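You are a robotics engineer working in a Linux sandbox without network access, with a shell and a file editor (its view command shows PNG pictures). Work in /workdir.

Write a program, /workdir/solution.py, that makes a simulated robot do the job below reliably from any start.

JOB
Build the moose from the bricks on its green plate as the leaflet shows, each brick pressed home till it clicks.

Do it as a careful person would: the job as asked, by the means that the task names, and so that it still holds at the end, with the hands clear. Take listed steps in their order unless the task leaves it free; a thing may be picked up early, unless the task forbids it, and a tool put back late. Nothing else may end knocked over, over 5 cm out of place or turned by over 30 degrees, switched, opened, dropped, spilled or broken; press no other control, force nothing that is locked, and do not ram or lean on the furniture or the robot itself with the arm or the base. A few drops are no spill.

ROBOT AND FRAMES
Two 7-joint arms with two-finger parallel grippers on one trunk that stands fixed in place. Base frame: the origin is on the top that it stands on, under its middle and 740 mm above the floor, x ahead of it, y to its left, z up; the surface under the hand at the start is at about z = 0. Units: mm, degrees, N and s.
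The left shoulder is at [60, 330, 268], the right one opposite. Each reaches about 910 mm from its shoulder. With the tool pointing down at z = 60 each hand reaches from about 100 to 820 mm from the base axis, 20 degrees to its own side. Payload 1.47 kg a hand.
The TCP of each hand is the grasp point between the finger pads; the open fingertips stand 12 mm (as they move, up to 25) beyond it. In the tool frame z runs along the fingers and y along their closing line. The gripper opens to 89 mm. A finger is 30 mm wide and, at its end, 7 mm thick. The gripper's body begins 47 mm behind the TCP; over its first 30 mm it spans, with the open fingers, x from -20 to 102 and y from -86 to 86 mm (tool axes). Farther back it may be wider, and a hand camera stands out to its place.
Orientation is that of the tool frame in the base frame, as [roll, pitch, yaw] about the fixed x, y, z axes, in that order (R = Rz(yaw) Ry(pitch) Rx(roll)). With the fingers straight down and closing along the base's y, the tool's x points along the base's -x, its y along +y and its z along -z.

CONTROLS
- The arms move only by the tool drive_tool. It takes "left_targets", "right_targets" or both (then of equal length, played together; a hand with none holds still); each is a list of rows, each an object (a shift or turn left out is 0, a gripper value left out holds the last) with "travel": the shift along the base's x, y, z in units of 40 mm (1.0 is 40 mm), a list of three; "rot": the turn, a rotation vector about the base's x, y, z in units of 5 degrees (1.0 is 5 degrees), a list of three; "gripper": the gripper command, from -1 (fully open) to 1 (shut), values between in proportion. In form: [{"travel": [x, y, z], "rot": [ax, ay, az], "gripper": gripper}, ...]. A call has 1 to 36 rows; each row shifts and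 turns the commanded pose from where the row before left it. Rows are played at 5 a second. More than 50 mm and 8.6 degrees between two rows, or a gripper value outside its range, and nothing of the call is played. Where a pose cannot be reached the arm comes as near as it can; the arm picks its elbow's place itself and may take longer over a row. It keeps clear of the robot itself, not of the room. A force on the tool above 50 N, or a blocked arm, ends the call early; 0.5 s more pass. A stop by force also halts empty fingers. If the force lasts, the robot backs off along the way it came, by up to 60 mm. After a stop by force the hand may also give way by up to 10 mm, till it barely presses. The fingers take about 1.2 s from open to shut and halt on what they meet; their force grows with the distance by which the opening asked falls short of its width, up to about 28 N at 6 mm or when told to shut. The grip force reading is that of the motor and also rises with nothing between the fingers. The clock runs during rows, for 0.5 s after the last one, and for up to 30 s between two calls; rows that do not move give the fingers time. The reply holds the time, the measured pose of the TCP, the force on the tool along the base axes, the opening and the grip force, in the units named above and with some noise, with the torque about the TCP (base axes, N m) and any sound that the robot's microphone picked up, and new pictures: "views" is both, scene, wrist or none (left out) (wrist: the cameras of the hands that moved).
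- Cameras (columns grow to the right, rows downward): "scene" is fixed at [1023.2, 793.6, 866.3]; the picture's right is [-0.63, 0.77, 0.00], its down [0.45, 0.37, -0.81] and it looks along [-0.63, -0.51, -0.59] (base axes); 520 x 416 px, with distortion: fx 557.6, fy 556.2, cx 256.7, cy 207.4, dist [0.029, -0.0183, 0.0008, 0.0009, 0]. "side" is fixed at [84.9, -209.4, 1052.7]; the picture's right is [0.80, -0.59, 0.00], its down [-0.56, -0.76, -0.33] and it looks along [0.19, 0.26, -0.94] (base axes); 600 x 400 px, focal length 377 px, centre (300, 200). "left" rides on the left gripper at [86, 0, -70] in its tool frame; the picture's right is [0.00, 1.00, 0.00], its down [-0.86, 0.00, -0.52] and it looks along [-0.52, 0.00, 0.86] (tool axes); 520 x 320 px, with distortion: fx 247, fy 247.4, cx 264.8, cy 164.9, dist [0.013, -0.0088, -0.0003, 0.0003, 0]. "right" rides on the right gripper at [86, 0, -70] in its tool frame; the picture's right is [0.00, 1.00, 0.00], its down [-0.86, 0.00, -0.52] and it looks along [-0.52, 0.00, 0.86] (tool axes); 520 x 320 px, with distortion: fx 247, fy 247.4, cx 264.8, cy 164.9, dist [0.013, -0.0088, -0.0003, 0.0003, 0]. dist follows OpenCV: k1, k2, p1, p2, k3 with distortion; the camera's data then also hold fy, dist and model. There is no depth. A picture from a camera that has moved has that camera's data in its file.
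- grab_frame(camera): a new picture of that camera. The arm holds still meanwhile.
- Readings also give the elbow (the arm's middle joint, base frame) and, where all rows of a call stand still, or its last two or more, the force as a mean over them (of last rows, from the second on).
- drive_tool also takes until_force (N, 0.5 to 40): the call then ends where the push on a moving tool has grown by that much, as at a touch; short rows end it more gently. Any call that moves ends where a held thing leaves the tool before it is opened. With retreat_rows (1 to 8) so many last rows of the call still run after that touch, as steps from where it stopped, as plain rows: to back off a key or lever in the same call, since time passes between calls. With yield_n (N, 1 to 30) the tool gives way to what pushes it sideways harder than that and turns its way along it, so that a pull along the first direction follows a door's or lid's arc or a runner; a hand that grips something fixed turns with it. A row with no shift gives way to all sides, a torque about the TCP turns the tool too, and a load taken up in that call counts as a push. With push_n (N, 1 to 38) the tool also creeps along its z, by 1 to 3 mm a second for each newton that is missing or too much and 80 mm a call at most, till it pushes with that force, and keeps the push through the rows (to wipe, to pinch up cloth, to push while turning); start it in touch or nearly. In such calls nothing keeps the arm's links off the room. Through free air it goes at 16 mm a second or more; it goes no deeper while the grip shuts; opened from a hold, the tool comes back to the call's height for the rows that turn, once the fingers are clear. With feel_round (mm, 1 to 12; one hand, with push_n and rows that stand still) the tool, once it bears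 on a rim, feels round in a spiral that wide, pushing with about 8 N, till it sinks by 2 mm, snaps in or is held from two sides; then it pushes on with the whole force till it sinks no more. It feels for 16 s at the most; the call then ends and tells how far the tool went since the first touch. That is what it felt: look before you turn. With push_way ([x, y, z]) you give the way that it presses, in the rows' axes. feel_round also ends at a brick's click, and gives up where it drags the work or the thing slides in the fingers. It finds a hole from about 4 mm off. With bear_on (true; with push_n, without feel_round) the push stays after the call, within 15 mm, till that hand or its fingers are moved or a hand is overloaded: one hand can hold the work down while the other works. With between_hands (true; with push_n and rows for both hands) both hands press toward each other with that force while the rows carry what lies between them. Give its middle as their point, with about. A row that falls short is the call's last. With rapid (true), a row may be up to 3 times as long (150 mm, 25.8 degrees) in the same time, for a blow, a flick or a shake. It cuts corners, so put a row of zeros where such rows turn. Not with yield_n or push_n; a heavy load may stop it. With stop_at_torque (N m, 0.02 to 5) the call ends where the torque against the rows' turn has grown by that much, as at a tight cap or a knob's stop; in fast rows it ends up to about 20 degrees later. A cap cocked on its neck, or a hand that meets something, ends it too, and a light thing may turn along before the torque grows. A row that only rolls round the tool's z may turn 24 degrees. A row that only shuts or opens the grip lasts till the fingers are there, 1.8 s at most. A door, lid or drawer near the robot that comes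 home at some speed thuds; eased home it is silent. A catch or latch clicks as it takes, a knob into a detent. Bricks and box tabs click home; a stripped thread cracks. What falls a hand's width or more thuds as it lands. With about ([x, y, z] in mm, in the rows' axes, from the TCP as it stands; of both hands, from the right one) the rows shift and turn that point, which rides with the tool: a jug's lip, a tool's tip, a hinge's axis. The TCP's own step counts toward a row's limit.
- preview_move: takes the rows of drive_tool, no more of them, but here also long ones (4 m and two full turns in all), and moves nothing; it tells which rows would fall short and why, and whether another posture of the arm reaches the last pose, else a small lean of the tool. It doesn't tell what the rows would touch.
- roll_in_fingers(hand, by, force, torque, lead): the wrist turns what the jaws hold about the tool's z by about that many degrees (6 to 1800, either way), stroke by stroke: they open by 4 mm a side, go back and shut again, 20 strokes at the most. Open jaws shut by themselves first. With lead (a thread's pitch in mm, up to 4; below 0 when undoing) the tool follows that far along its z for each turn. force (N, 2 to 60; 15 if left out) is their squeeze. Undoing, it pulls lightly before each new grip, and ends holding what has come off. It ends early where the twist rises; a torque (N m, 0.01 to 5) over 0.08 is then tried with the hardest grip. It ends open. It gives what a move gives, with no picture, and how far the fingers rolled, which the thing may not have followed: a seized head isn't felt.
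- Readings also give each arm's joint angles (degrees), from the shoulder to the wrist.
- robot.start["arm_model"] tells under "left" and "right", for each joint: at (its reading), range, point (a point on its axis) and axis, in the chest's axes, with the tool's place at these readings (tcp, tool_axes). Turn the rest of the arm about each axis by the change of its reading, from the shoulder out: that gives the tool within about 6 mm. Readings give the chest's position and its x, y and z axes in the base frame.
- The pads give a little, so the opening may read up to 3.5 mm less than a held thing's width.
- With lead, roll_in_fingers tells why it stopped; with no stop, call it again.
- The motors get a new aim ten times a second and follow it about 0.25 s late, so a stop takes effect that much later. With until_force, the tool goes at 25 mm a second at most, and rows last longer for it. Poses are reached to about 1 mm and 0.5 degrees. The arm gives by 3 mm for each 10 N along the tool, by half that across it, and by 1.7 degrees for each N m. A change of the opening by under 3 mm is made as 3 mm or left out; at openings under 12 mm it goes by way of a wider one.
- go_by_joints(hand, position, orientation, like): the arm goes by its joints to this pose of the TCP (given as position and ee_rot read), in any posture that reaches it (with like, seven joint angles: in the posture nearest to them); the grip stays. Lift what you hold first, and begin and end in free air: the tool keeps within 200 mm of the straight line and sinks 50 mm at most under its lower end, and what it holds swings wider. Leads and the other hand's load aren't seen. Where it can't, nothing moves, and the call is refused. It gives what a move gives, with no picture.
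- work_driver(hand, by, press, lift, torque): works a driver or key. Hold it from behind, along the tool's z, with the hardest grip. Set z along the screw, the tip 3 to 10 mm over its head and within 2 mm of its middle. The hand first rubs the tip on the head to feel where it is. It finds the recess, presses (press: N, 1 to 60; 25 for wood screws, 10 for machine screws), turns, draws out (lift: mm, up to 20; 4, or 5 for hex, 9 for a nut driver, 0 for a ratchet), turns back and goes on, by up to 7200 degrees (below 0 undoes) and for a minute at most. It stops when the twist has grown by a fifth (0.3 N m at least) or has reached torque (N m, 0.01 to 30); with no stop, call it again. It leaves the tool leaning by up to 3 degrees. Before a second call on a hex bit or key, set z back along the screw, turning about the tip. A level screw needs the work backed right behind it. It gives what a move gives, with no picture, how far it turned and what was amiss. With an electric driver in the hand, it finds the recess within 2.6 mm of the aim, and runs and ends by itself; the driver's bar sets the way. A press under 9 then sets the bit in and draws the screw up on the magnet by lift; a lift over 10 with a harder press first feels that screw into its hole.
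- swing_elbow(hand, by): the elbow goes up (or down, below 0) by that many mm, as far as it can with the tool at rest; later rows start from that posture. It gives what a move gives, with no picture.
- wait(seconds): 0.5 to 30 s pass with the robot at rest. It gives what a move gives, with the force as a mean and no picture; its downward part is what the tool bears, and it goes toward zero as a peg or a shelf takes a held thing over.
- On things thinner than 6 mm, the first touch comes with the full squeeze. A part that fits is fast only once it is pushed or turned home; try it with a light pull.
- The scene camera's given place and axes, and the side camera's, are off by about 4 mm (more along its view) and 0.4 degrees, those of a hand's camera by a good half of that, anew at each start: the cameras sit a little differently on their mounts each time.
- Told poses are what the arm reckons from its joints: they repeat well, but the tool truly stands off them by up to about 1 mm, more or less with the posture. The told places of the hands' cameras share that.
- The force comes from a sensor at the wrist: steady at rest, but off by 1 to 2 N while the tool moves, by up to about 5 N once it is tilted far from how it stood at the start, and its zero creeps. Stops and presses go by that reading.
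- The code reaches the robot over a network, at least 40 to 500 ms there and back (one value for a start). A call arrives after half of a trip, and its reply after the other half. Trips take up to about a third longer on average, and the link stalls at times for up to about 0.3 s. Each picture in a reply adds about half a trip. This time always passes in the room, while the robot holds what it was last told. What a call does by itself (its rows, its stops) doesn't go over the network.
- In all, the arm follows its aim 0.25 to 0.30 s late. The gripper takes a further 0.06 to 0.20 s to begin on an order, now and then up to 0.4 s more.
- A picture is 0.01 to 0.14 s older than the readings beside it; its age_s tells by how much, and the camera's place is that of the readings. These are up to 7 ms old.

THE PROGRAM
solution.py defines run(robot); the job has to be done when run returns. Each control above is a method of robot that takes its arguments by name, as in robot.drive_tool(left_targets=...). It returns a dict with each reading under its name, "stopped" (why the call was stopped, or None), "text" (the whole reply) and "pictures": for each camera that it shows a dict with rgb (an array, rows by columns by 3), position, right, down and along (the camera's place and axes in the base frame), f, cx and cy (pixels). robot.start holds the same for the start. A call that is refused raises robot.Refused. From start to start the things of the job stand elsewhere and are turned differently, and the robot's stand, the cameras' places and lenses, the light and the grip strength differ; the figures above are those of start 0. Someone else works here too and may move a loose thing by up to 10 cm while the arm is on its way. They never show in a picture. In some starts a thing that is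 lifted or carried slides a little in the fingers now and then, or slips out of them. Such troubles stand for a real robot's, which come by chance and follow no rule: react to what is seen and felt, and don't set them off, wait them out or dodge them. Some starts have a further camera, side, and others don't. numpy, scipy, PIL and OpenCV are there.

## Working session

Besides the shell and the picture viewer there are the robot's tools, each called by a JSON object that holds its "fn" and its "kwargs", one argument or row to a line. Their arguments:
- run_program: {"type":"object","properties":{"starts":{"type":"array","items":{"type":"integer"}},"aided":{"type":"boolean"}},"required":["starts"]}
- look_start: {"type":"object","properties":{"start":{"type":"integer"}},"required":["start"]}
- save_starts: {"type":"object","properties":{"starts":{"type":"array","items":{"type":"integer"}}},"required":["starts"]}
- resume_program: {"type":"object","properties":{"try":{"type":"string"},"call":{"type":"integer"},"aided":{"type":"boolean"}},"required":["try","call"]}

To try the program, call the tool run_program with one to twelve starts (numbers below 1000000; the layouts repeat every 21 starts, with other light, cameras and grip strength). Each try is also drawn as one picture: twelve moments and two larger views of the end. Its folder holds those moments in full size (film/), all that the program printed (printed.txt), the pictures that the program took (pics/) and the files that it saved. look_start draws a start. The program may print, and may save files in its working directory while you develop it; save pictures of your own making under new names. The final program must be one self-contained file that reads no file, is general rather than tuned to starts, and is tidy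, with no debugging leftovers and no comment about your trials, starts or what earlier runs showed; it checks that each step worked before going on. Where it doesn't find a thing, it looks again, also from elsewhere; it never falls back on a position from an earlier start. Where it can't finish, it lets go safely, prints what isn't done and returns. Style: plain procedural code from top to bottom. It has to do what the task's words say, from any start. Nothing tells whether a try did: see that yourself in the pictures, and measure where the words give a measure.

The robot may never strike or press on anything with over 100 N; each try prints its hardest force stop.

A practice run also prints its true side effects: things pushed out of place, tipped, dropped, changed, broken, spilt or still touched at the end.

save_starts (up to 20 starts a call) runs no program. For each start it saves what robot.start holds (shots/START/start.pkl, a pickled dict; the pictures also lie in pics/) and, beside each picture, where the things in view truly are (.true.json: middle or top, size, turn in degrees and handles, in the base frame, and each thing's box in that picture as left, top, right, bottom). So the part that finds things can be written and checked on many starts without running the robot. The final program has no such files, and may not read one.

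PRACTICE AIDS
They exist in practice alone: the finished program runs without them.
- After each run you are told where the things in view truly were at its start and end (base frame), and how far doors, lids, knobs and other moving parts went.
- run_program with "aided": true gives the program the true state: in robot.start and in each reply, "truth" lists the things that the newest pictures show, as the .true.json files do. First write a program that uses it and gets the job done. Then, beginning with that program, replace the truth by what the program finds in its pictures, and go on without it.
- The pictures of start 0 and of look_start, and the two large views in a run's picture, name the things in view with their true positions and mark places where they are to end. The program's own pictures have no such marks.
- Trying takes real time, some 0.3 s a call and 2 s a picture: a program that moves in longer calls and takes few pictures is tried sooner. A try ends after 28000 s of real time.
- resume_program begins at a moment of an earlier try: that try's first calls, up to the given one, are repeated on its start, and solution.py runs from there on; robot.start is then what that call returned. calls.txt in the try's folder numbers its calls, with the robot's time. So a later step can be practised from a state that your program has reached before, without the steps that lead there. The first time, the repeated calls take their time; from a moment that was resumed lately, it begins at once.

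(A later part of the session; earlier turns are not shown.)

{"fn": "run_program", "kwargs": {
  "starts": [12,13,14,15,16,17,18,19,20]
}}

```text
start 12: the program ran to its end; ended at 42 s after 17 calls; force stops 0; side effects: none; picture: runs/010_start12/film.png
truly, at the start (base frame, mm): green base plate middle [348.0, -23.0, 14.0], turned 91.0 degrees; grey two-by-two brick middle [124.0, 197.0, 12.0], turned 73.0 degrees; grey two-by-two brick middle [186.0, -273.0, 17.0], turned -142.0 degrees; white two-by-two brick middle [460.0, -222.0, 21.0], turned -63.0 degrees; brown two-by-two brick middle [389.0, 165.0, 21.0], turned 128.0 degrees; brown two-by-two brick middle [244.0, -35.0, 21.0], turned 34.0 degrees; white two-by-two brick middle [410.0, 320.0, 21.0], turned -179.0 degrees; brown two-by-six brick middle [275.0, 356.0, 21.0], turned 170.0 degrees; yellow two-by-two brick middle [255.0, 24.0, 21.0], turned 99.0 degrees; brown two-by-three brick middle [215.0, 129.0, 21.0], turned -141.0 degrees; brown two-by-four brick middle [215.0, -103.0, 21.0], turned 4.0 degrees; brown two-by-two sloped brick middle [426.0, 418.0, 19.0], turned -148.0 degrees; brown two-by-four brick middle [358.0, -251.0, 21.0], turned 93.0 degrees; brown two-by-two brick middle [189.0, 394.0, 17.0], turned -18.0 degrees; black two-by-three sloped brick middle [407.0, -336.0, 21.0], turned -89.0 degrees; beige two-by-six building plate middle [275.0, -281.0, 14.0], turned -70.0 degrees
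truly, at the end (base frame, mm): green base plate middle [348.0, -23.0, 14.0], turned 91.0 degrees; grey two-by-two brick middle [124.0, 197.0, 12.0], turned 73.0 degrees; grey two-by-two brick middle [186.0, -273.0, 17.0], turned -142.0 degrees; white two-by-two brick middle [460.0, -222.0, 21.0], turned -63.0 degrees; brown two-by-two brick middle [389.0, 165.0, 21.0], turned 128.0 degrees; brown two-by-two brick middle [244.0, -35.0, 21.0], turned 34.0 degrees; white two-by-two brick middle [410.0, 320.0, 21.0], turned -179.0 degrees; brown two-by-six brick middle [275.0, 356.0, 21.0], turned 170.0 degrees; yellow two-by-two brick middle [255.0, 24.0, 21.0], turned 99.0 degrees; brown two-by-three brick middle [215.0, 129.0, 21.0], turned -141.0 degrees; brown two-by-four brick middle [215.0, -103.0, 21.0], turned 4.0 degrees; brown two-by-two sloped brick middle [426.0, 418.0, 19.0], turned -148.0 degrees; brown two-by-four brick middle [358.0, -251.0, 21.0], turned 93.0 degrees; brown two-by-two brick middle [189.0, 394.0, 17.0], turned -18.0 degrees; black two-by-three sloped brick middle [407.0, -336.0, 21.0], turned -89.0 degrees; beige two-by-six building plate middle [275.0, -281.0, 14.0], turned -70.0 degrees
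joints left [ -27.  -15.    0.  125.    0.   70. -117.] [-25.4, -30.0, -1.6, 132.9, -0.8, 77.0, -116.4] [-0.5  0.1  0.1] 3.3 []
joints right [ -27.  -15.    0.  125.    0.   70. -117.] [-25.4, -30.0, -1.6, 133.0, -0.6, 77.0, -116.4] [ 0.1  0.3 -0.1] 6.2 []

start 13: the program ran to its end; ended at 45 s after 17 calls; force stops 0; side effects: none; picture: runs/010_start13/film.png
truly, at the start (base frame, mm): green base plate middle [348.0, -73.0, 14.0], turned 91.0 degrees; grey two-by-two brick middle [106.0, 53.0, 12.0], turned -55.0 degrees; grey two-by-two brick middle [254.0, -345.0, 21.0], turned -18.0 degrees; white two-by-two brick middle [375.0, -225.0, 21.0], turned 6.0 degrees; brown two-by-two brick middle [406.0, 56.0, 21.0], turned 108.0 degrees; brown two-by-two brick middle [280.0, -417.0, 21.0], turned 159.0 degrees; white two-by-two brick middle [448.0, 175.0, 21.0], turned 98.0 degrees; brown two-by-six brick middle [26.0, 209.0, 12.0], turned 6.0 degrees; yellow two-by-two brick middle [217.0, -136.0, 21.0], turned 90.0 degrees; brown two-by-three brick middle [349.0, 317.0, 21.0], turned -52.0 degrees; brown two-by-four brick middle [76.0, -152.0, 12.0], turned 24.0 degrees; brown two-by-two sloped brick middle [417.0, 324.0, 21.0], turned 57.0 degrees; brown two-by-four brick middle [456.0, -334.0, 21.0], turned 177.0 degrees; brown two-by-two brick middle [157.0, 144.0, 12.0], turned 163.0 degrees; black two-by-three sloped brick middle [423.0, -412.0, 21.0], turned 103.0 degrees; beige two-by-six building plate middle [193.0, -73.0, 13.0], turned 156.0 degrees
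truly, at the end (base frame, mm): green base plate middle [348.0, -73.0, 14.0], turned 91.0 degrees; grey two-by-two brick middle [106.0, 53.0, 12.0], turned -55.0 degrees; grey two-by-two brick middle [254.0, -345.0, 21.0], turned -18.0 degrees; white two-by-two brick middle [375.0, -225.0, 21.0], turned 6.0 degrees; brown two-by-two brick middle [406.0, 56.0, 21.0], turned 108.0 degrees; brown two-by-two brick middle [280.0, -417.0, 21.0], turned 159.0 degrees; white two-by-two brick middle [448.0, 175.0, 21.0], turned 98.0 degrees; brown two-by-six brick middle [26.0, 209.0, 12.0], turned 6.0 degrees; yellow two-by-two brick middle [217.0, -136.0, 21.0], turned 90.0 degrees; brown two-by-three brick middle [349.0, 317.0, 21.0], turned -52.0 degrees; brown two-by-four brick middle [76.0, -152.0, 12.0], turned 24.0 degrees; brown two-by-two sloped brick middle [417.0, 324.0, 21.0], turned 57.0 degrees; brown two-by-four brick middle [456.0, -334.0, 21.0], turned 177.0 degrees; brown two-by-two brick middle [157.0, 144.0, 12.0], turned 163.0 degrees; black two-by-three sloped brick middle [423.0, -412.0, 21.0], turned 103.0 degrees; beige two-by-six building plate middle [193.0, -73.0, 13.0], turned 156.0 degrees
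joints left [ -27.  -15.    0.  125.    0.   70. -117.] [-25.2, -30.1, -1.8, 133.1, -0.8, 76.8, -116.7] [-0.3  0.3 -0.2] 3.4 []
joints right [ -27.  -15.    0.  125.    0.   70. -117.] [-25.6, -29.9, -1.4, 132.8, -0.8, 77.1, -116.6] [-0.2 -0.6  0.2] 6.3 []

start 14: the program ran to its end; ended at 43 s after 17 calls; force stops 0; side effects: none; picture: runs/010_start14/film.png
truly, at the start (base frame, mm): green base plate middle [348.0, 27.0, 14.0], turned 91.0 degrees; grey two-by-two brick middle [229.0, 160.0, 21.0], turned 156.0 degrees; grey two-by-two brick middle [245.0, 0.0, 21.0], turned 131.0 degrees; white two-by-two brick middle [386.0, -142.0, 21.0], turned -36.0 degrees; brown two-by-two brick middle [451.0, -16.0, 21.0], turned -19.0 degrees; brown two-by-two brick middle [77.0, -42.0, 12.0], turned 38.0 degrees; white two-by-two brick middle [375.0, 293.0, 21.0], turned 43.0 degrees; brown two-by-six brick middle [287.0, 473.0, 19.0], turned 128.0 degrees; yellow two-by-two brick middle [148.0, 204.0, 12.0], turned 88.0 degrees; brown two-by-three brick middle [102.0, 47.0, 12.0], turned -61.0 degrees; brown two-by-four brick middle [188.0, -227.0, 19.0], turned 21.0 degrees; brown two-by-two sloped brick middle [437.0, 455.0, 21.0], turned -90.0 degrees; brown two-by-four brick middle [368.0, -376.0, 21.0], turned 97.0 degrees; brown two-by-two brick middle [193.0, 424.0, 19.0], turned -139.0 degrees; black two-by-three sloped brick middle [432.0, -318.0, 21.0], turned -3.0 degrees; beige two-by-six building plate middle [235.0, -314.0, 14.0], turned 94.0 degrees
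truly, at the end (base frame, mm): green base plate middle [348.0, 27.0, 14.0], turned 91.0 degrees; grey two-by-two brick middle [229.0, 160.0, 21.0], turned 156.0 degrees; grey two-by-two brick middle [245.0, 0.0, 21.0], turned 131.0 degrees; white two-by-two brick middle [386.0, -142.0, 21.0], turned -36.0 degrees; brown two-by-two brick middle [451.0, -16.0, 21.0], turned -19.0 degrees; brown two-by-two brick middle [77.0, -42.0, 12.0], turned 38.0 degrees; white two-by-two brick middle [375.0, 293.0, 21.0], turned 43.0 degrees; brown two-by-six brick middle [287.0, 473.0, 19.0], turned 128.0 degrees; yellow two-by-two brick middle [148.0, 204.0, 12.0], turned 88.0 degrees; brown two-by-three brick middle [102.0, 47.0, 12.0], turned -61.0 degrees; brown two-by-four brick middle [188.0, -227.0, 19.0], turned 21.0 degrees; brown two-by-two sloped brick middle [437.0, 455.0, 21.0], turned -90.0 degrees; brown two-by-four brick middle [368.0, -376.0, 21.0], turned 97.0 degrees; brown two-by-two brick middle [193.0, 424.0, 19.0], turned -139.0 degrees; black two-by-three sloped brick middle [432.0, -318.0, 21.0], turned -3.0 degrees; beige two-by-six building plate middle [235.0, -314.0, 14.0], turned 94.0 degrees
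joints left [ -27.  -15.    0.  125.    0.   70. -117.] [-25.4, -29.9, -1.7, 132.9, -0.7, 77.1, -116.7] [-0.4  0.  -0.2] 3.4 []
joints right [ -27.  -15.    0.  125.    0.   70. -117.] [-25.9, -29.8, -1.2, 132.8, -0.6, 77.2, -116.7] [-0.2 -0.3  0.1] 6.3 []

start 15: the program ran to its end; ended at 42 s after 17 calls; force stops 0; side effects: none; picture: runs/010_start15/film.png
truly, at the start (base frame, mm): green base plate middle [196.0, -115.0, 14.0], turned -173.0 degrees; grey two-by-two brick middle [328.0, 66.0, 21.0], turned 154.0 degrees; grey two-by-two brick middle [271.0, -16.0, 21.0], turned 46.0 degrees; white two-by-two brick middle [457.0, 54.0, 21.0], turned -35.0 degrees; brown two-by-two brick middle [423.0, 123.0, 21.0], turned 40.0 degrees; brown two-by-two brick middle [69.0, -68.0, 12.0], turned -25.0 degrees; white two-by-two brick middle [447.0, 303.0, 21.0], turned 8.0 degrees; brown two-by-six brick middle [233.0, 276.0, 21.0], turned 83.0 degrees; yellow two-by-two brick middle [259.0, 42.0, 21.0], turned 4.0 degrees; brown two-by-three brick middle [26.0, 171.0, 12.0], turned 20.0 degrees; brown two-by-four brick middle [141.0, -20.0, 12.0], turned 7.0 degrees; brown two-by-two sloped brick middle [366.0, 258.0, 21.0], turned -155.0 degrees; brown two-by-four brick middle [424.0, -389.0, 21.0], turned -48.0 degrees; brown two-by-two brick middle [58.0, 82.0, 12.0], turned 133.0 degrees; black two-by-three sloped brick middle [372.0, -296.0, 21.0], turned 10.0 degrees; beige two-by-six building plate middle [214.0, -357.0, 14.0], turned -168.0 degrees
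truly, at the end (base frame, mm): green base plate middle [196.0, -115.0, 14.0], turned -173.0 degrees; grey two-by-two brick middle [328.0, 66.0, 21.0], turned 154.0 degrees; grey two-by-two brick middle [271.0, -16.0, 21.0], turned 46.0 degrees; white two-by-two brick middle [457.0, 54.0, 21.0], turned -35.0 degrees; brown two-by-two brick middle [423.0, 123.0, 21.0], turned 40.0 degrees; brown two-by-two brick middle [69.0, -68.0, 12.0], turned -25.0 degrees; white two-by-two brick middle [447.0, 303.0, 21.0], turned 8.0 degrees; brown two-by-six brick middle [233.0, 276.0, 21.0], turned 83.0 degrees; yellow two-by-two brick middle [259.0, 42.0, 21.0], turned 4.0 degrees; brown two-by-three brick middle [26.0, 171.0, 12.0], turned 20.0 degrees; brown two-by-four brick middle [141.0, -20.0, 12.0], turned 7.0 degrees; brown two-by-two sloped brick middle [366.0, 258.0, 21.0], turned -155.0 degrees; brown two-by-four brick middle [424.0, -389.0, 21.0], turned -48.0 degrees; brown two-by-two brick middle [58.0, 82.0, 12.0], turned 133.0 degrees; black two-by-three sloped brick middle [372.0, -296.0, 21.0], turned 10.0 degrees; beige two-by-six building plate middle [214.0, -357.0, 14.0], turned -168.0 degrees
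joints left [ -27.  -15.    0.  125.    0.   70. -117.] [-25.5, -30.2, -1.5, 133.1, -0.9, 76.9, -116.3] [-0.7  0.6  0. ] 3.5 []
joints right [ -27.  -15.    0.  125.    0.   70. -117.] [-25.6, -30.0, -1.4, 133.0, -0.6, 76.9, -116.6] [ 0.   0.1 -0.1] 6.2 []

start 16: the program ran to its end; ended at 51 s after 17 calls; force stops 0; side effects: none; picture: runs/010_start16/film.png
truly, at the start (base frame, mm): green base plate middle [298.0, -223.0, 14.0], turned 91.0 degrees; grey two-by-two brick middle [181.0, -151.0, 21.0], turned -28.0 degrees; grey two-by-two brick middle [71.0, -115.0, 12.0], turned -126.0 degrees; white two-by-two brick middle [301.0, -407.0, 21.0], turned 68.0 degrees; brown two-by-two brick middle [362.0, -80.0, 21.0], turned -139.0 degrees; brown two-by-two brick middle [93.0, -246.0, 12.0], turned -121.0 degrees; white two-by-two brick middle [368.0, 61.0, 21.0], turned 2.0 degrees; brown two-by-six brick middle [7.0, 148.0, 12.0], turned 38.0 degrees; yellow two-by-two brick middle [129.0, 103.0, 16.0], turned -109.0 degrees; brown two-by-three brick middle [199.0, -86.0, 21.0], turned 123.0 degrees; brown two-by-four brick middle [178.0, -596.0, 21.0], turned 31.0 degrees; brown two-by-two sloped brick middle [346.0, 162.0, 21.0], turned 127.0 degrees; brown two-by-four brick middle [394.0, -553.0, 21.0], turned -178.0 degrees; brown two-by-two brick middle [192.0, -234.0, 21.0], turned -170.0 degrees; black two-by-three sloped brick middle [406.0, -497.0, 21.0], turned -32.0 degrees; beige two-by-six building plate middle [22.0, -453.0, 5.0], turned -65.0 degrees
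truly, at the end (base frame, mm): green base plate middle [298.0, -223.0, 14.0], turned 91.0 degrees; grey two-by-two brick middle [181.0, -151.0, 21.0], turned -28.0 degrees; grey two-by-two brick middle [71.0, -115.0, 12.0], turned -126.0 degrees; white two-by-two brick middle [301.0, -407.0, 21.0], turned 68.0 degrees; brown two-by-two brick middle [362.0, -80.0, 21.0], turned -139.0 degrees; brown two-by-two brick middle [93.0, -246.0, 12.0], turned -121.0 degrees; white two-by-two brick middle [368.0, 61.0, 21.0], turned 2.0 degrees; brown two-by-six brick middle [7.0, 148.0, 12.0], turned 38.0 degrees; yellow two-by-two brick middle [129.0, 103.0, 16.0], turned -109.0 degrees; brown two-by-three brick middle [199.0, -86.0, 21.0], turned 123.0 degrees; brown two-by-four brick middle [178.0, -596.0, 21.0], turned 31.0 degrees; brown two-by-two sloped brick middle [346.0, 162.0, 21.0], turned 127.0 degrees; brown two-by-four brick middle [394.0, -553.0, 21.0], turned -178.0 degrees; brown two-by-two brick middle [192.0, -234.0, 21.0], turned -170.0 degrees; black two-by-three sloped brick middle [406.0, -497.0, 21.0], turned -32.0 degrees; beige two-by-six building plate middle [22.0, -453.0, 5.0], turned -65.0 degrees
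joints left [ -27.  -15.    0.  125.    0.   70. -117.] [-25.5, -29.8, -1.5, 132.8, -0.5, 77.1, -116.8] [ 0.4 -0.2  0. ] 3.9 []
joints right [ -27.  -15.    0.  125.    0.   70. -117.] [-25.0, -30.2, -1.9, 133.0, -1.0, 77.0, -116.4] [-0.4  0.1  0.1] 9.4 []

start 17: the program ran to its end; ended at 47 s after 17 calls; force stops 0; side effects: none; picture: runs/010_start17/film.png
truly, at the start (base frame, mm): green base plate middle [348.0, 127.0, 14.0], turned 91.0 degrees; grey two-by-two brick middle [208.0, 68.0, 21.0], turned -103.0 degrees; grey two-by-two brick middle [240.0, -256.0, 21.0], turned 144.0 degrees; white two-by-two brick middle [446.0, 53.0, 21.0], turned -175.0 degrees; brown two-by-two brick middle [422.0, 264.0, 21.0], turned -27.0 degrees; brown two-by-two brick middle [186.0, -115.0, 17.0], turned 37.0 degrees; white two-by-two brick middle [431.0, 363.0, 21.0], turned -73.0 degrees; brown two-by-six brick middle [85.0, 450.0, 12.0], turned 163.0 degrees; yellow two-by-two brick middle [344.0, 299.0, 21.0], turned 43.0 degrees; brown two-by-three brick middle [100.0, 196.0, 12.0], turned 172.0 degrees; brown two-by-four brick middle [77.0, 95.0, 12.0], turned 62.0 degrees; brown two-by-two sloped brick middle [382.0, 371.0, 21.0], turned -84.0 degrees; brown two-by-four brick middle [456.0, -176.0, 21.0], turned -152.0 degrees; brown two-by-two brick middle [186.0, 387.0, 17.0], turned -119.0 degrees; black two-by-three sloped brick middle [376.0, -177.0, 21.0], turned 107.0 degrees; beige two-by-six building plate middle [271.0, -79.0, 14.0], turned -175.0 degrees
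truly, at the end (base frame, mm): green base plate middle [348.0, 127.0, 14.0], turned 91.0 degrees; grey two-by-two brick middle [208.0, 68.0, 21.0], turned -103.0 degrees; grey two-by-two brick middle [240.0, -256.0, 21.0], turned 144.0 degrees; white two-by-two brick middle [446.0, 53.0, 21.0], turned -175.0 degrees; brown two-by-two brick middle [422.0, 264.0, 21.0], turned -27.0 degrees; brown two-by-two brick middle [186.0, -115.0, 17.0], turned 37.0 degrees; white two-by-two brick middle [431.0, 363.0, 21.0], turned -73.0 degrees; brown two-by-six brick middle [85.0, 450.0, 12.0], turned 163.0 degrees; yellow two-by-two brick middle [344.0, 299.0, 21.0], turned 43.0 degrees; brown two-by-three brick middle [100.0, 196.0, 12.0], turned 172.0 degrees; brown two-by-four brick middle [77.0, 95.0, 12.0], turned 62.0 degrees; brown two-by-two sloped brick middle [382.0, 371.0, 21.0], turned -84.0 degrees; brown two-by-four brick middle [456.0, -176.0, 21.0], turned -152.0 degrees; brown two-by-two brick middle [186.0, 387.0, 17.0], turned -119.0 degrees; black two-by-three sloped brick middle [376.0, -177.0, 21.0], turned 107.0 degrees; beige two-by-six building plate middle [271.0, -79.0, 14.0], turned -175.0 degrees
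joints left [ -27.  -15.    0.  125.    0.   70. -117.] [-25.7, -30.0, -1.4, 132.9, -0.6, 77.1, -116.6] [-0.3 -0.5 -0.2] 3.7 []
joints right [ -27.  -15.    0.  125.    0.   70. -117.] [-25.5, -29.9, -1.4, 132.8, -0.5, 77.0, -116.6] [0.9 0.8 0.7] 6.7 []

start 18: the program ran to its end; ended at 49 s after 17 calls; force stops 0; side effects: none; picture: runs/010_start18/film.png
truly, at the start (base frame, mm): green base plate middle [325.0, -49.0, 14.0], turned 110.0 degrees; grey two-by-two brick middle [213.0, 68.0, 21.0], turned 165.0 degrees; grey two-by-two brick middle [60.0, -181.0, 12.0], turned 127.0 degrees; white two-by-two brick middle [447.0, -220.0, 21.0], turned -111.0 degrees; brown two-by-two brick middle [457.0, 26.0, 21.0], turned 30.0 degrees; brown two-by-two brick middle [119.0, -62.0, 12.0], turned 172.0 degrees; white two-by-two brick middle [374.0, 168.0, 21.0], turned -175.0 degrees; brown two-by-six brick middle [80.0, 72.0, 12.0], turned 98.0 degrees; yellow two-by-two brick middle [253.0, 346.0, 21.0], turned -168.0 degrees; brown two-by-three brick middle [227.0, 204.0, 21.0], turned -72.0 degrees; brown two-by-four brick middle [183.0, -5.0, 18.0], turned -166.0 degrees; brown two-by-two sloped brick middle [461.0, 322.0, 21.0], turned -16.0 degrees; brown two-by-four brick middle [457.0, -341.0, 21.0], turned -54.0 degrees; brown two-by-two brick middle [208.0, -102.0, 21.0], turned -7.0 degrees; black two-by-three sloped brick middle [378.0, -355.0, 21.0], turned -177.0 degrees; beige two-by-six building plate middle [208.0, -417.0, 14.0], turned -19.0 degrees
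truly, at the end (base frame, mm): green base plate middle [325.0, -49.0, 14.0], turned 110.0 degrees; grey two-by-two brick middle [213.0, 68.0, 21.0], turned 165.0 degrees; grey two-by-two brick middle [60.0, -181.0, 12.0], turned 127.0 degrees; white two-by-two brick middle [447.0, -220.0, 21.0], turned -111.0 degrees; brown two-by-two brick middle [457.0, 26.0, 21.0], turned 30.0 degrees; brown two-by-two brick middle [119.0, -62.0, 12.0], turned 172.0 degrees; white two-by-two brick middle [374.0, 168.0, 21.0], turned -175.0 degrees; brown two-by-six brick middle [80.0, 72.0, 12.0], turned 98.0 degrees; yellow two-by-two brick middle [253.0, 346.0, 21.0], turned -168.0 degrees; brown two-by-three brick middle [227.0, 204.0, 21.0], turned -72.0 degrees; brown two-by-four brick middle [183.0, -5.0, 18.0], turned -166.0 degrees; brown two-by-two sloped brick middle [461.0, 322.0, 21.0], turned -16.0 degrees; brown two-by-four brick middle [457.0, -341.0, 21.0], turned -54.0 degrees; brown two-by-two brick middle [208.0, -102.0, 21.0], turned -7.0 degrees; black two-by-three sloped brick middle [378.0, -355.0, 21.0], turned -177.0 degrees; beige two-by-six building plate middle [208.0, -417.0, 14.0], turned -19.0 degrees
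joints left [ -27.  -15.    0.  125.    0.   70. -117.] [-25.8, -29.8, -1.3, 132.8, -0.6, 77.2, -116.8] [-0.5  0.5 -0.4] 3.5 []
joints right [ -27.  -15.    0.  125.    0.   70. -117.] [-25.8, -30.1, -1.3, 133.1, -0.6, 76.8, -116.9] [-0.2 -0.1 -0.4] 6.2 []
  off left [0.1 2.3 0. ] None

start 19: the program ran to its end; ended at 44 s after 17 calls; force stops 0; side effects: none; picture: runs/010_start19/film.png
truly, at the start (base frame, mm): green base plate middle [321.0, -92.0, 14.0], turned -135.0 degrees; grey two-by-two brick middle [273.0, 45.0, 21.0], turned -21.0 degrees; grey two-by-two brick middle [157.0, -189.0, 12.0], turned -5.0 degrees; white two-by-two brick middle [444.0, 20.0, 21.0], turned 113.0 degrees; brown two-by-two brick middle [390.0, 79.0, 21.0], turned 21.0 degrees; brown two-by-two brick middle [213.0, -226.0, 21.0], turned 155.0 degrees; white two-by-two brick middle [377.0, 211.0, 21.0], turned -169.0 degrees; brown two-by-six brick middle [326.0, 314.0, 21.0], turned 145.0 degrees; yellow two-by-two brick middle [223.0, 109.0, 21.0], turned -97.0 degrees; brown two-by-three brick middle [66.0, 131.0, 12.0], turned 163.0 degrees; brown two-by-four brick middle [109.0, -44.0, 12.0], turned -63.0 degrees; brown two-by-two sloped brick middle [439.0, 254.0, 21.0], turned 35.0 degrees; brown two-by-four brick middle [385.0, -469.0, 21.0], turned -106.0 degrees; brown two-by-two brick middle [108.0, 32.0, 12.0], turned -78.0 degrees; black two-by-three sloped brick middle [406.0, -323.0, 21.0], turned 144.0 degrees; beige two-by-six building plate middle [302.0, -336.0, 14.0], turned -98.0 degrees
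truly, at the end (base frame, mm): green base plate middle [321.0, -92.0, 14.0], turned -135.0 degrees; grey two-by-two brick middle [273.0, 45.0, 21.0], turned -21.0 degrees; grey two-by-two brick middle [157.0, -189.0, 12.0], turned -5.0 degrees; white two-by-two brick middle [444.0, 20.0, 21.0], turned 113.0 degrees; brown two-by-two brick middle [390.0, 79.0, 21.0], turned 21.0 degrees; brown two-by-two brick middle [213.0, -226.0, 21.0], turned 155.0 degrees; white two-by-two brick middle [377.0, 211.0, 21.0], turned -169.0 degrees; brown two-by-six brick middle [326.0, 314.0, 21.0], turned 145.0 degrees; yellow two-by-two brick middle [223.0, 109.0, 21.0], turned -97.0 degrees; brown two-by-three brick middle [66.0, 131.0, 12.0], turned 163.0 degrees; brown two-by-four brick middle [109.0, -44.0, 12.0], turned -63.0 degrees; brown two-by-two sloped brick middle [439.0, 254.0, 21.0], turned 35.0 degrees; brown two-by-four brick middle [385.0, -469.0, 21.0], turned -106.0 degrees; brown two-by-two brick middle [108.0, 32.0, 12.0], turned -78.0 degrees; black two-by-three sloped brick middle [406.0, -323.0, 21.0], turned 144.0 degrees; beige two-by-six building plate middle [302.0, -336.0, 14.0], turned -98.0 degrees
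joints left [ -27.  -15.    0.  125.    0.   70. -117.] [-25.5, -30.1, -1.5, 133.0, -0.8, 77.0, -116.7] [-0.7  0.6  0. ] 3.0 []
joints right [ -27.  -15.    0.  125.    0.   70. -117.] [-25.1, -30.0, -1.8, 132.9, -0.8, 77.0, -116.4] [0.2 0.3 0.1] 8.9 []

start 20: the program ran to its end; ended at 43 s after 17 calls; force stops 0; side effects: none; picture: runs/010_start20/film.png
truly, at the start (base frame, mm): green base plate middle [299.0, 37.0, 14.0], turned -176.0 degrees; grey two-by-two brick middle [269.0, 131.0, 21.0], turned -176.0 degrees; grey two-by-two brick middle [273.0, -388.0, 21.0], turned -110.0 degrees; white two-by-two brick middle [395.0, -125.0, 21.0], turned -27.0 degrees; brown two-by-two brick middle [418.0, 169.0, 21.0], turned -130.0 degrees; brown two-by-two brick middle [291.0, -55.0, 21.0], turned -99.0 degrees; white two-by-two brick middle [455.0, 303.0, 21.0], turned 103.0 degrees; brown two-by-six brick middle [234.0, 422.0, 21.0], turned 90.0 degrees; yellow two-by-two brick middle [194.0, 212.0, 19.0], turned -122.0 degrees; brown two-by-three brick middle [355.0, 267.0, 21.0], turned 36.0 degrees; brown two-by-four brick middle [237.0, -88.0, 21.0], turned 81.0 degrees; brown two-by-two sloped brick middle [418.0, 447.0, 17.0], turned -1.0 degrees; brown two-by-four brick middle [358.0, -397.0, 21.0], turned 50.0 degrees; brown two-by-two brick middle [340.0, 452.0, 17.0], turned -40.0 degrees; black two-by-three sloped brick middle [448.0, -337.0, 21.0], turned 50.0 degrees; beige two-by-six building plate middle [98.0, -87.0, 5.0], turned 70.0 degrees
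truly, at the end (base frame, mm): green base plate middle [299.0, 37.0, 14.0], turned -176.0 degrees; grey two-by-two brick middle [269.0, 131.0, 21.0], turned -176.0 degrees; grey two-by-two brick middle [273.0, -388.0, 21.0], turned -110.0 degrees; white two-by-two brick middle [395.0, -125.0, 21.0], turned -27.0 degrees; brown two-by-two brick middle [418.0, 169.0, 21.0], turned -130.0 degrees; brown two-by-two brick middle [291.0, -55.0, 21.0], turned -99.0 degrees; white two-by-two brick middle [455.0, 303.0, 21.0], turned 103.0 degrees; brown two-by-six brick middle [234.0, 422.0, 21.0], turned 90.0 degrees; yellow two-by-two brick middle [194.0, 212.0, 19.0], turned -122.0 degrees; brown two-by-three brick middle [355.0, 267.0, 21.0], turned 36.0 degrees; brown two-by-four brick middle [237.0, -88.0, 21.0], turned 81.0 degrees; brown two-by-two sloped brick middle [418.0, 447.0, 17.0], turned -1.0 degrees; brown two-by-four brick middle [358.0, -397.0, 21.0], turned 50.0 degrees; brown two-by-two brick middle [340.0, 452.0, 17.0], turned -40.0 degrees; black two-by-three sloped brick middle [448.0, -337.0, 21.0], turned 50.0 degrees; beige two-by-six building plate middle [98.0, -87.0, 5.0], turned 70.0 degrees
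joints left [ -27.  -15.    0.  125.    0.   70. -117.] [-25.8, -30.0, -1.4, 133.0, -0.5, 76.9, -116.7] [-0.2  0.4 -0.1] 3.9 []
joints right [ -27.  -15.    0.  125.    0.   70. -117.] [-25.4, -29.9, -1.6, 132.9, -0.7, 77.2, -116.6] [-0.4  0.4 -0.2] 6.4 []
```

```bash
cd /workdir; ls; ls w; cat w/cam.py; cat w/base.py; cat w/mont.py; cat w/lst.py
```

```text
pics
runs
shots
solution.py
start0
w
a.png
all.py
base.py
cam.py
geo.py
leaf.py
leaf0.png
leaf1.png
leaf2.png
lst.py
m0.png
m1.png
mont.py
pan.pkl
sc0.png
sc1.png
sc2.png
import numpy as np, cv2
def Kof(p): return np.array([[p['f'],0,p['cx']],[0,p.get('fy',p['f']),p['cy']],[0,0,1.]]), np.array(p.get('dist',np.zeros(5)),float)
def Rc(p):
    R=np.array([p['right'],p['down'],p['along']],float); u,s,v=np.linalg.svd(R); return u@v
def proj(p,X):
    X=np.asarray(X,float); c=(X-p['position'])@Rc(p).T
    x,y=c[...,0]/c[...,2],c[...,1]/c[...,2]
    K,d=Kof(p); r2=x*x+y*y; g=1+d[0]*r2+d[1]*r2*r2+d[4]*r2**3
    xd=x*g+2*d[2]*x*y+d[3]*(r2+2*x*x); yd=y*g+d[2]*(r2+2*y*y)+2*d[3]*x*y
    return np.stack([K[0,0]*xd+K[0,2],K[1,1]*yd+K[1,2]],-1)
def rays(p,uv):
    K,d=Kof(p); n=cv2.undistortPoints(np.asarray(uv,float).reshape(-1,1,2),K,d).reshape(-1,2)
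    return np.c_[n,np.ones(len(n))]@Rc(p)
import numpy as np, pickle, time
from scipy.spatial.transform import Rotation as Rot
HANDS=('left','right'); SIDE={'left':1,'right':-1}
DOWN=np.diag([-1.,1,-1])
def turn(v): return Rot.from_rotvec(v,degrees=True).as_matrix()
def rotvec(R): return Rot.from_matrix(R).as_rotvec(degrees=True)
def rz(a): return turn([0,0,a])
def wrap(a): return (a+180)%360-180
def down(yaw=0,pitch=0): return rz(yaw)@turn([0,-pitch,0])@DOWN
class S: last=None; aim={}; robot=None
def Rof(r,h): return Rot.from_euler('xyz',r[h+'_ee_rot'],degrees=True).as_matrix()
def meas(h): return np.array(S.last[h+'_position']),Rof(S.last,h)
def init(robot):
    S.robot=robot; S.last=robot.start
    for h in HANDS: S.aim[h]=meas(h)
def azim(h,p): return np.degrees(np.arctan2(p[1]-330*SIDE[h],p[0]-60))
def split(R):
    z=R[:,2]; ax=np.cross([0,0,-1],z); n=np.linalg.norm(ax)
    lean=ax/n*np.degrees(np.arctan2(n,-z[2])) if n>1e-9 else np.zeros(3)
    x=turn(-lean)@R[:,0]
    return lean,np.degrees(np.arctan2(-x[1],-x[0]))
def leg(h,a,b,step=48):
    (p0,R0),(p1,R1)=a,b; p1=np.array(p1,float)
    (l0,y0),(l1,y1)=split(R0),split(R1)
    a0,a1=azim(h,p0),azim(h,p1)
    dy=wrap(y1+180-a1)-wrap(y0+180-a0)+wrap(a1-a0)
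    if abs(wrap(dy))<25 : dy=wrap(dy)
    n=max(1,int(np.ceil(np.linalg.norm(p1-p0)/step)),int(np.ceil((abs(dy)+np.linalg.norm(l1-l0))/8.4)))
    Rs=[turn(l0+(l1-l0)*k/n)@down(y0+dy*k/n) for k in range(n+1)]
    return [{'travel':list((p1-p0)/n/40),'rot':list(rotvec(Rs[k+1]@Rs[k].T)/5)} for k in range(n)]
def g_of(w): return 1-2*w/88.7
def extra(r): return [l[:200] for l in r['text'].split('\n') if not any(l.startswith(k) for k in ('left_','right_','chest','clock','truth','left joints','right joints'))]
def show(r,h,tag=''):
    print(tag,r['clock'],r[h+'_position'],r[h+'_ee_rot'],'F',r[h+'_contact_force'],'T',r[h+'_torque'],'w',r[h+'_grip_width'],r[h+'_gripper_force'],'|',[e[:120] for e in extra(r)])
def go(tg,views=None,grip=None,step=48,check=False,**kw):
    rs={h:leg(h,S.aim[h],t,step) for h,t in tg.items()}
    n=max(map(len,rs.values()))
    for h in rs:
        rs[h]+=[{} for _ in range(n-len(rs[h]))]
        if grip is not None: rs[h][0]['gripper']=g_of(grip)
    if check:
        o=S.robot.preview_move(**{h+'_targets':v[:36] for h,v in rs.items()})
        if 'short' in o['text']: print('PREVIEW',{h:np.round(t[0]) for h,t in tg.items()},o['text'][-200:]); return None
    for i in range(0,n,36):
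        k=dict(kw)
        if views and i+36>=n: k['views']=views
        S.last=S.robot.drive_tool(**{h+'_targets':v[i:i+36] for h,v in rs.items()},**k)
    for h,(p,R) in tg.items():
        S.aim[h]=(np.array(p,float),R)
        m=meas(h)
        if S.last['stopped'] or np.linalg.norm(m[0]-p)>2:
            print('  off',h,np.round(m[0]-p,1),S.last['stopped']); S.aim[h]=m
    return S.last
def joints(h,p,R):
    a=azim(h,p); psi=wrap(split(R)[1]+180-a)
    like=[-SIDE[h]*a,-15,0,125,0,70,SIDE[h]*psi]
    S.last=S.robot.go_by_joints(hand=h,position=list(map(float,p)),orientation=list(Rot.from_matrix(R).as_euler('xyz',degrees=True)),like=like)
    S.aim[h]=(np.array(p,float),R)
    print('joints',h,np.round(like),S.last[h+'_joint angles'],np.round(meas(h)[0]-p,1),S.last['clock'],extra(S.last))
def pic(h):
    r=S.last; p=r['pictures'][h]; p['hand']=h; p['tcp']=meas(h); p['q']={k:r[k+'_joint angles'] for k in HANDS}; p['width']=r[h+'_grip_width']; return p
def drive(h,rs,tag='',**kw):
    S.last=S.robot.drive_tool(**{h+'_targets':rs},**kw); show(S.last,h,tag); return S.last
def dz(d,n=1): return [{'travel':[0,0,d/40/n]} for _ in range(n)]
def home():
    go({h:([*S.aim[h][0][:2],330],S.aim[h][1]) for h in HANDS})
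    for h in HANDS: joints(h,[350,SIDE[h]*480,300],down(SIDE[h]*90))
import pickle,cv2,numpy as np,sys
def mont(ims,nc=3,z=1):
    ims=[cv2.resize(i,None,fx=z,fy=z,interpolation=cv2.INTER_CUBIC) if z!=1 else i for i in ims]
    H=max(i.shape[0] for i in ims);W=max(i.shape[1] for i in ims)
    out=np.zeros((H*((len(ims)+nc-1)//nc),W*nc,3),np.uint8)
    for k,i in enumerate(ims): out[k//nc*H:k//nc*H+i.shape[0],k%nc*W:k%nc*W+i.shape[1]]=i
    return out
if __name__=='__main__':
    P=pickle.load(open(sys.argv[1],'rb'))
    idx=eval(sys.argv[2]) if len(sys.argv)>2 else range(len(P))
    nc=int(sys.argv[3]) if len(sys.argv)>3 else 3
    z=float(sys.argv[4]) if len(sys.argv)>4 else 1
    cv2.imwrite('/workdir/w/a.png',mont([P[i]['rgb'][...,::-1] for i in idx],nc,z))
import json,glob,sys,pickle
for s in map(int,sys.argv[1:]):
    th={}
    for f in glob.glob(f'shots/{s}/pics/*.true.json'):
        for t in json.load(open(f))['things']:
            th[(t['name'],tuple(t['centre']))]=t
    d=pickle.load(open(f'shots/{s}/start.pkl','rb'))
    print('== start',s, d['left_position'],d['right_position'],d['chest position'],list(d['pictures']))
    for k,t in sorted(th.items()):
        print('  ',t['name'],t['centre'],t['size'],t['yaw'],'tilt',t['tilt'],t['foot_top_z'],{a:b for a,b in t.items() if a not in('name','centre','size','yaw','tilt','foot_top_z','box')} or '')
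```

```bash
cd /workdir; cat solution.py | tail -40; python3 w/lst.py 0 1; ls runs; du -sh runs shots; df -h . | tail -1
```

```text
def go(tg,views=None,grip=None,step=48,check=False,**kw):
    rs={h:leg(h,S.aim[h],t,step) for h,t in tg.items()}
    n=max(map(len,rs.values()))
    for h in rs:
        rs[h]+=[{} for _ in range(n-len(rs[h]))]
        if grip is not None: rs[h][0]['gripper']=g_of(grip)
    if check:
        o=S.robot.preview_move(**{h+'_targets':v[:36] for h,v in rs.items()})
        if 'short' in o['text']: print('PREVIEW',{h:np.round(t[0]) for h,t in tg.items()},o['text'][-200:]); return None
    for i in range(0,n,36):
        k=dict(kw)
        if views and i+36>=n: k['views']=views
        S.last=S.robot.drive_tool(**{h+'_targets':v[i:i+36] for h,v in rs.items()},**k)
    for h,(p,R) in tg.items():
        S.aim[h]=(np.array(p,float),R)
        m=meas(h)
        if S.last['stopped'] or np.linalg.norm(m[0]-p)>2:
            print('  off',h,np.round(m[0]-p,1),S.last['stopped']); S.aim[h]=m
    return S.last
def joints(h,p,R):
    a=azim(h,p); psi=wrap(split(R)[1]+180-a)
    like=[-SIDE[h]*a,-15,0,125,0,70,SIDE[h]*psi]
    S.last=S.robot.go_by_joints(hand=h,position=list(map(float,p)),orientation=list(Rot.from_matrix(R).as_euler('xyz',degrees=True)),like=like)
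    S.aim[h]=(np.array(p,float),R)
    print('joints',h,np.round(like),S.last[h+'_joint angles'],np.round(meas(h)[0]-p,1),S.last['clock'],extra(S.last))
def pic(h):
    r=S.last; p=r['pictures'][h]; p['hand']=h; p['tcp']=meas(h); p['q']={k:r[k+'_joint angles'] for k in HANDS}; p['width']=r[h+'_grip_width']; return p
def drive(h,rs,tag='',**kw):
    S.last=S.robot.drive_tool(**{h+'_targets':rs},**kw); show(S.last,h,tag); return S.last
def dz(d,n=1): return [{'travel':[0,0,d/40/n]} for _ in range(n)]
def home():
    go({h:([*S.aim[h][0][:2],330],S.aim[h][1]) for h in HANDS})
    for h in HANDS: joints(h,[350,SIDE[h]*480,300],down(SIDE[h]*90))
def run(robot):
    init(robot); home()
    pics=[]
    for x,y,yaw,pitch in [(330,520,90,0),(330,330,90,0),(310,160,90,0),(400,140,10,0),(410,150,180,0),(410,470,180,0),(270,530,180,0),(100,570,180,0),(330,520,-90,0),(330,320,-90,0),(300,120,-120,0),(270,140,180,0),(120,130,180,0),(120,150,135,0)]:
        if go({h:([x,SIDE[h]*y,200],down(SIDE[h]*yaw,pitch)) for h in HANDS},views='wrist'):
            pics+=[pic(h) for h in HANDS]
    pickle.dump(pics,open('p.pkl','wb'))
== start 0 [351.5, 172.2, 345.7] [481.6, -112.8, 260.3] [-0.2, -0.1, 267.8] ['scene', 'right', 'left', 'side']
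   beige two-by-six building plate [277.0, -341.0, 14.0] [96.0, 32.0, 11.0] -25.0 tilt 0 [9.0, 20.0] 
   black two-by-three sloped brick [376.0, -303.0, 21.0] [48.0, 32.0, 23.0] -34.0 tilt 0 [9.0, 32.0] 
   brown two-by-four brick [244.0, 44.0, 21.0] [64.0, 32.0, 23.0] 6.0 tilt 0 [9.0, 32.0] 
   brown two-by-four brick [430.0, -225.0, 21.0] [64.0, 32.0, 23.0] -75.0 tilt 0 [9.0, 32.0] 
   brown two-by-six brick [277.0, 375.0, 21.0] [96.0, 32.0, 23.0] 78.0 tilt 0 [9.0, 32.0] 
   brown two-by-three brick [255.0, 147.0, 21.0] [48.0, 32.0, 23.0] -25.0 tilt 0 [9.0, 32.0] 
   brown two-by-two brick [93.0, 89.0, 12.0] [32.0, 32.0, 23.0] -154.0 tilt 0 [0.0, 23.0] 
   brown two-by-two brick [284.0, -112.0, 21.0] [32.0, 32.0, 23.0] 165.0 tilt 0 [9.0, 32.0] 
   brown two-by-two brick [392.0, 45.0, 21.0] [32.0, 32.0, 23.0] -43.0 tilt 0 [9.0, 32.0] 
   brown two-by-two sloped brick [378.0, 333.0, 21.0] [32.0, 32.0, 23.0] -118.0 tilt 0 [9.0, 32.0] 
   green base plate [164.0, -139.0, 12.0] [160.0, 96.0, 11.0] 114.0 tilt 5 [0.0, 23.0] 
   grey two-by-two brick [115.0, 194.0, 12.0] [32.0, 32.0, 23.0] -123.0 tilt 0 [0.0, 23.0] 
   grey two-by-two brick [182.0, -285.0, 16.0] [32.0, 32.0, 23.0] 92.0 tilt 20 [0.0, 33.0] 
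   white two-by-two brick [386.0, 280.0, 21.0] [32.0, 32.0, 23.0] -167.0 tilt 0 [9.0, 32.0] 
   white two-by-two brick [454.0, -123.0, 21.0] [32.0, 32.0, 23.0] -107.0 tilt 0 [9.0, 32.0] 
   yellow two-by-two brick [292.0, 483.0, 18.0] [32.0, 32.0, 23.0] 90.0 tilt 29 [0.0, 36.0] 
== start 1 [387.7, 54.3, 291.7] [248.7, -683.3, 280.1] [0.1, -0.1, 268.0] ['scene', 'right', 'left', 'side']
   beige two-by-six building plate [212.0, -508.0, 14.0] [96.0, 32.0, 11.0] -58.0 tilt 0 [9.0, 20.0] 
   black two-by-three sloped brick [313.0, -524.0, 21.0] [48.0, 32.0, 23.0] -124.0 tilt 0 [9.0, 32.0] 
   brown two-by-four brick [-14.0, -211.0, 12.0] [64.0, 32.0, 23.0] -87.0 tilt 0 [0.0, 23.0] 
   brown two-by-four brick [340.0, -372.0, 21.0] [64.0, 32.0, 23.0] 150.0 tilt 0 [9.0, 32.0] 
   brown two-by-six brick [221.0, 155.0, 21.0] [96.0, 32.0, 23.0] -159.0 tilt 0 [9.0, 32.0] 
   brown two-by-three brick [136.0, 197.0, 17.0] [48.0, 32.0, 23.0] 93.0 tilt 21 [0.0, 33.0] 
   brown two-by-two brick [164.0, -400.0, 21.0] [32.0, 32.0, 23.0] -169.0 tilt 0 [9.0, 32.0] 
   brown two-by-two brick [242.0, 7.0, 21.0] [32.0, 32.0, 23.0] -38.0 tilt 0 [9.0, 32.0] 
   brown two-by-two brick [361.0, 37.0, 21.0] [32.0, 32.0, 23.0] -26.0 tilt 0 [9.0, 32.0] 
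   brown two-by-two sloped brick [361.0, 185.0, 21.0] [32.0, 32.0, 23.0] 54.0 tilt 0 [9.0, 32.0] 
   green base plate [298.0, -123.0, 14.0] [160.0, 96.0, 11.0] 91.0 tilt 0 [9.0, 20.0] 
   grey two-by-two brick [90.0, -233.0, 12.0] [32.0, 32.0, 23.0] 123.0 tilt 0 [0.0, 23.0] 
   grey two-by-two brick [177.0, -73.0, 21.0] [32.0, 32.0, 23.0] 151.0 tilt 0 [9.0, 32.0] 
   white two-by-two brick [352.0, 124.0, 21.0] [32.0, 32.0, 23.0] -2.0 tilt 0 [9.0, 32.0] 
   white two-by-two brick [374.0, -299.0, 21.0] [32.0, 32.0, 23.0] -4.0 tilt 0 [9.0, 32.0] 
   yellow two-by-two brick [32.0, 121.0, 12.0] [32.0, 32.0, 23.0] -68.0 tilt 0 [0.0, 23.0] 
003_start0
004_start0
005_start2
006_start2
007_start1
008_start1
009_start0
009_start1
009_start10
009_start11
009_start2
009_start3
009_start4
009_start5
009_start6
009_start7
009_start8
009_start9
010_start12
010_start13
010_start14
010_start15
010_start16
010_start17
010_start18
010_start19
010_start20
596M	runs
138M	shots
/dev/vda        252G  2.2G   80G   3% /
```

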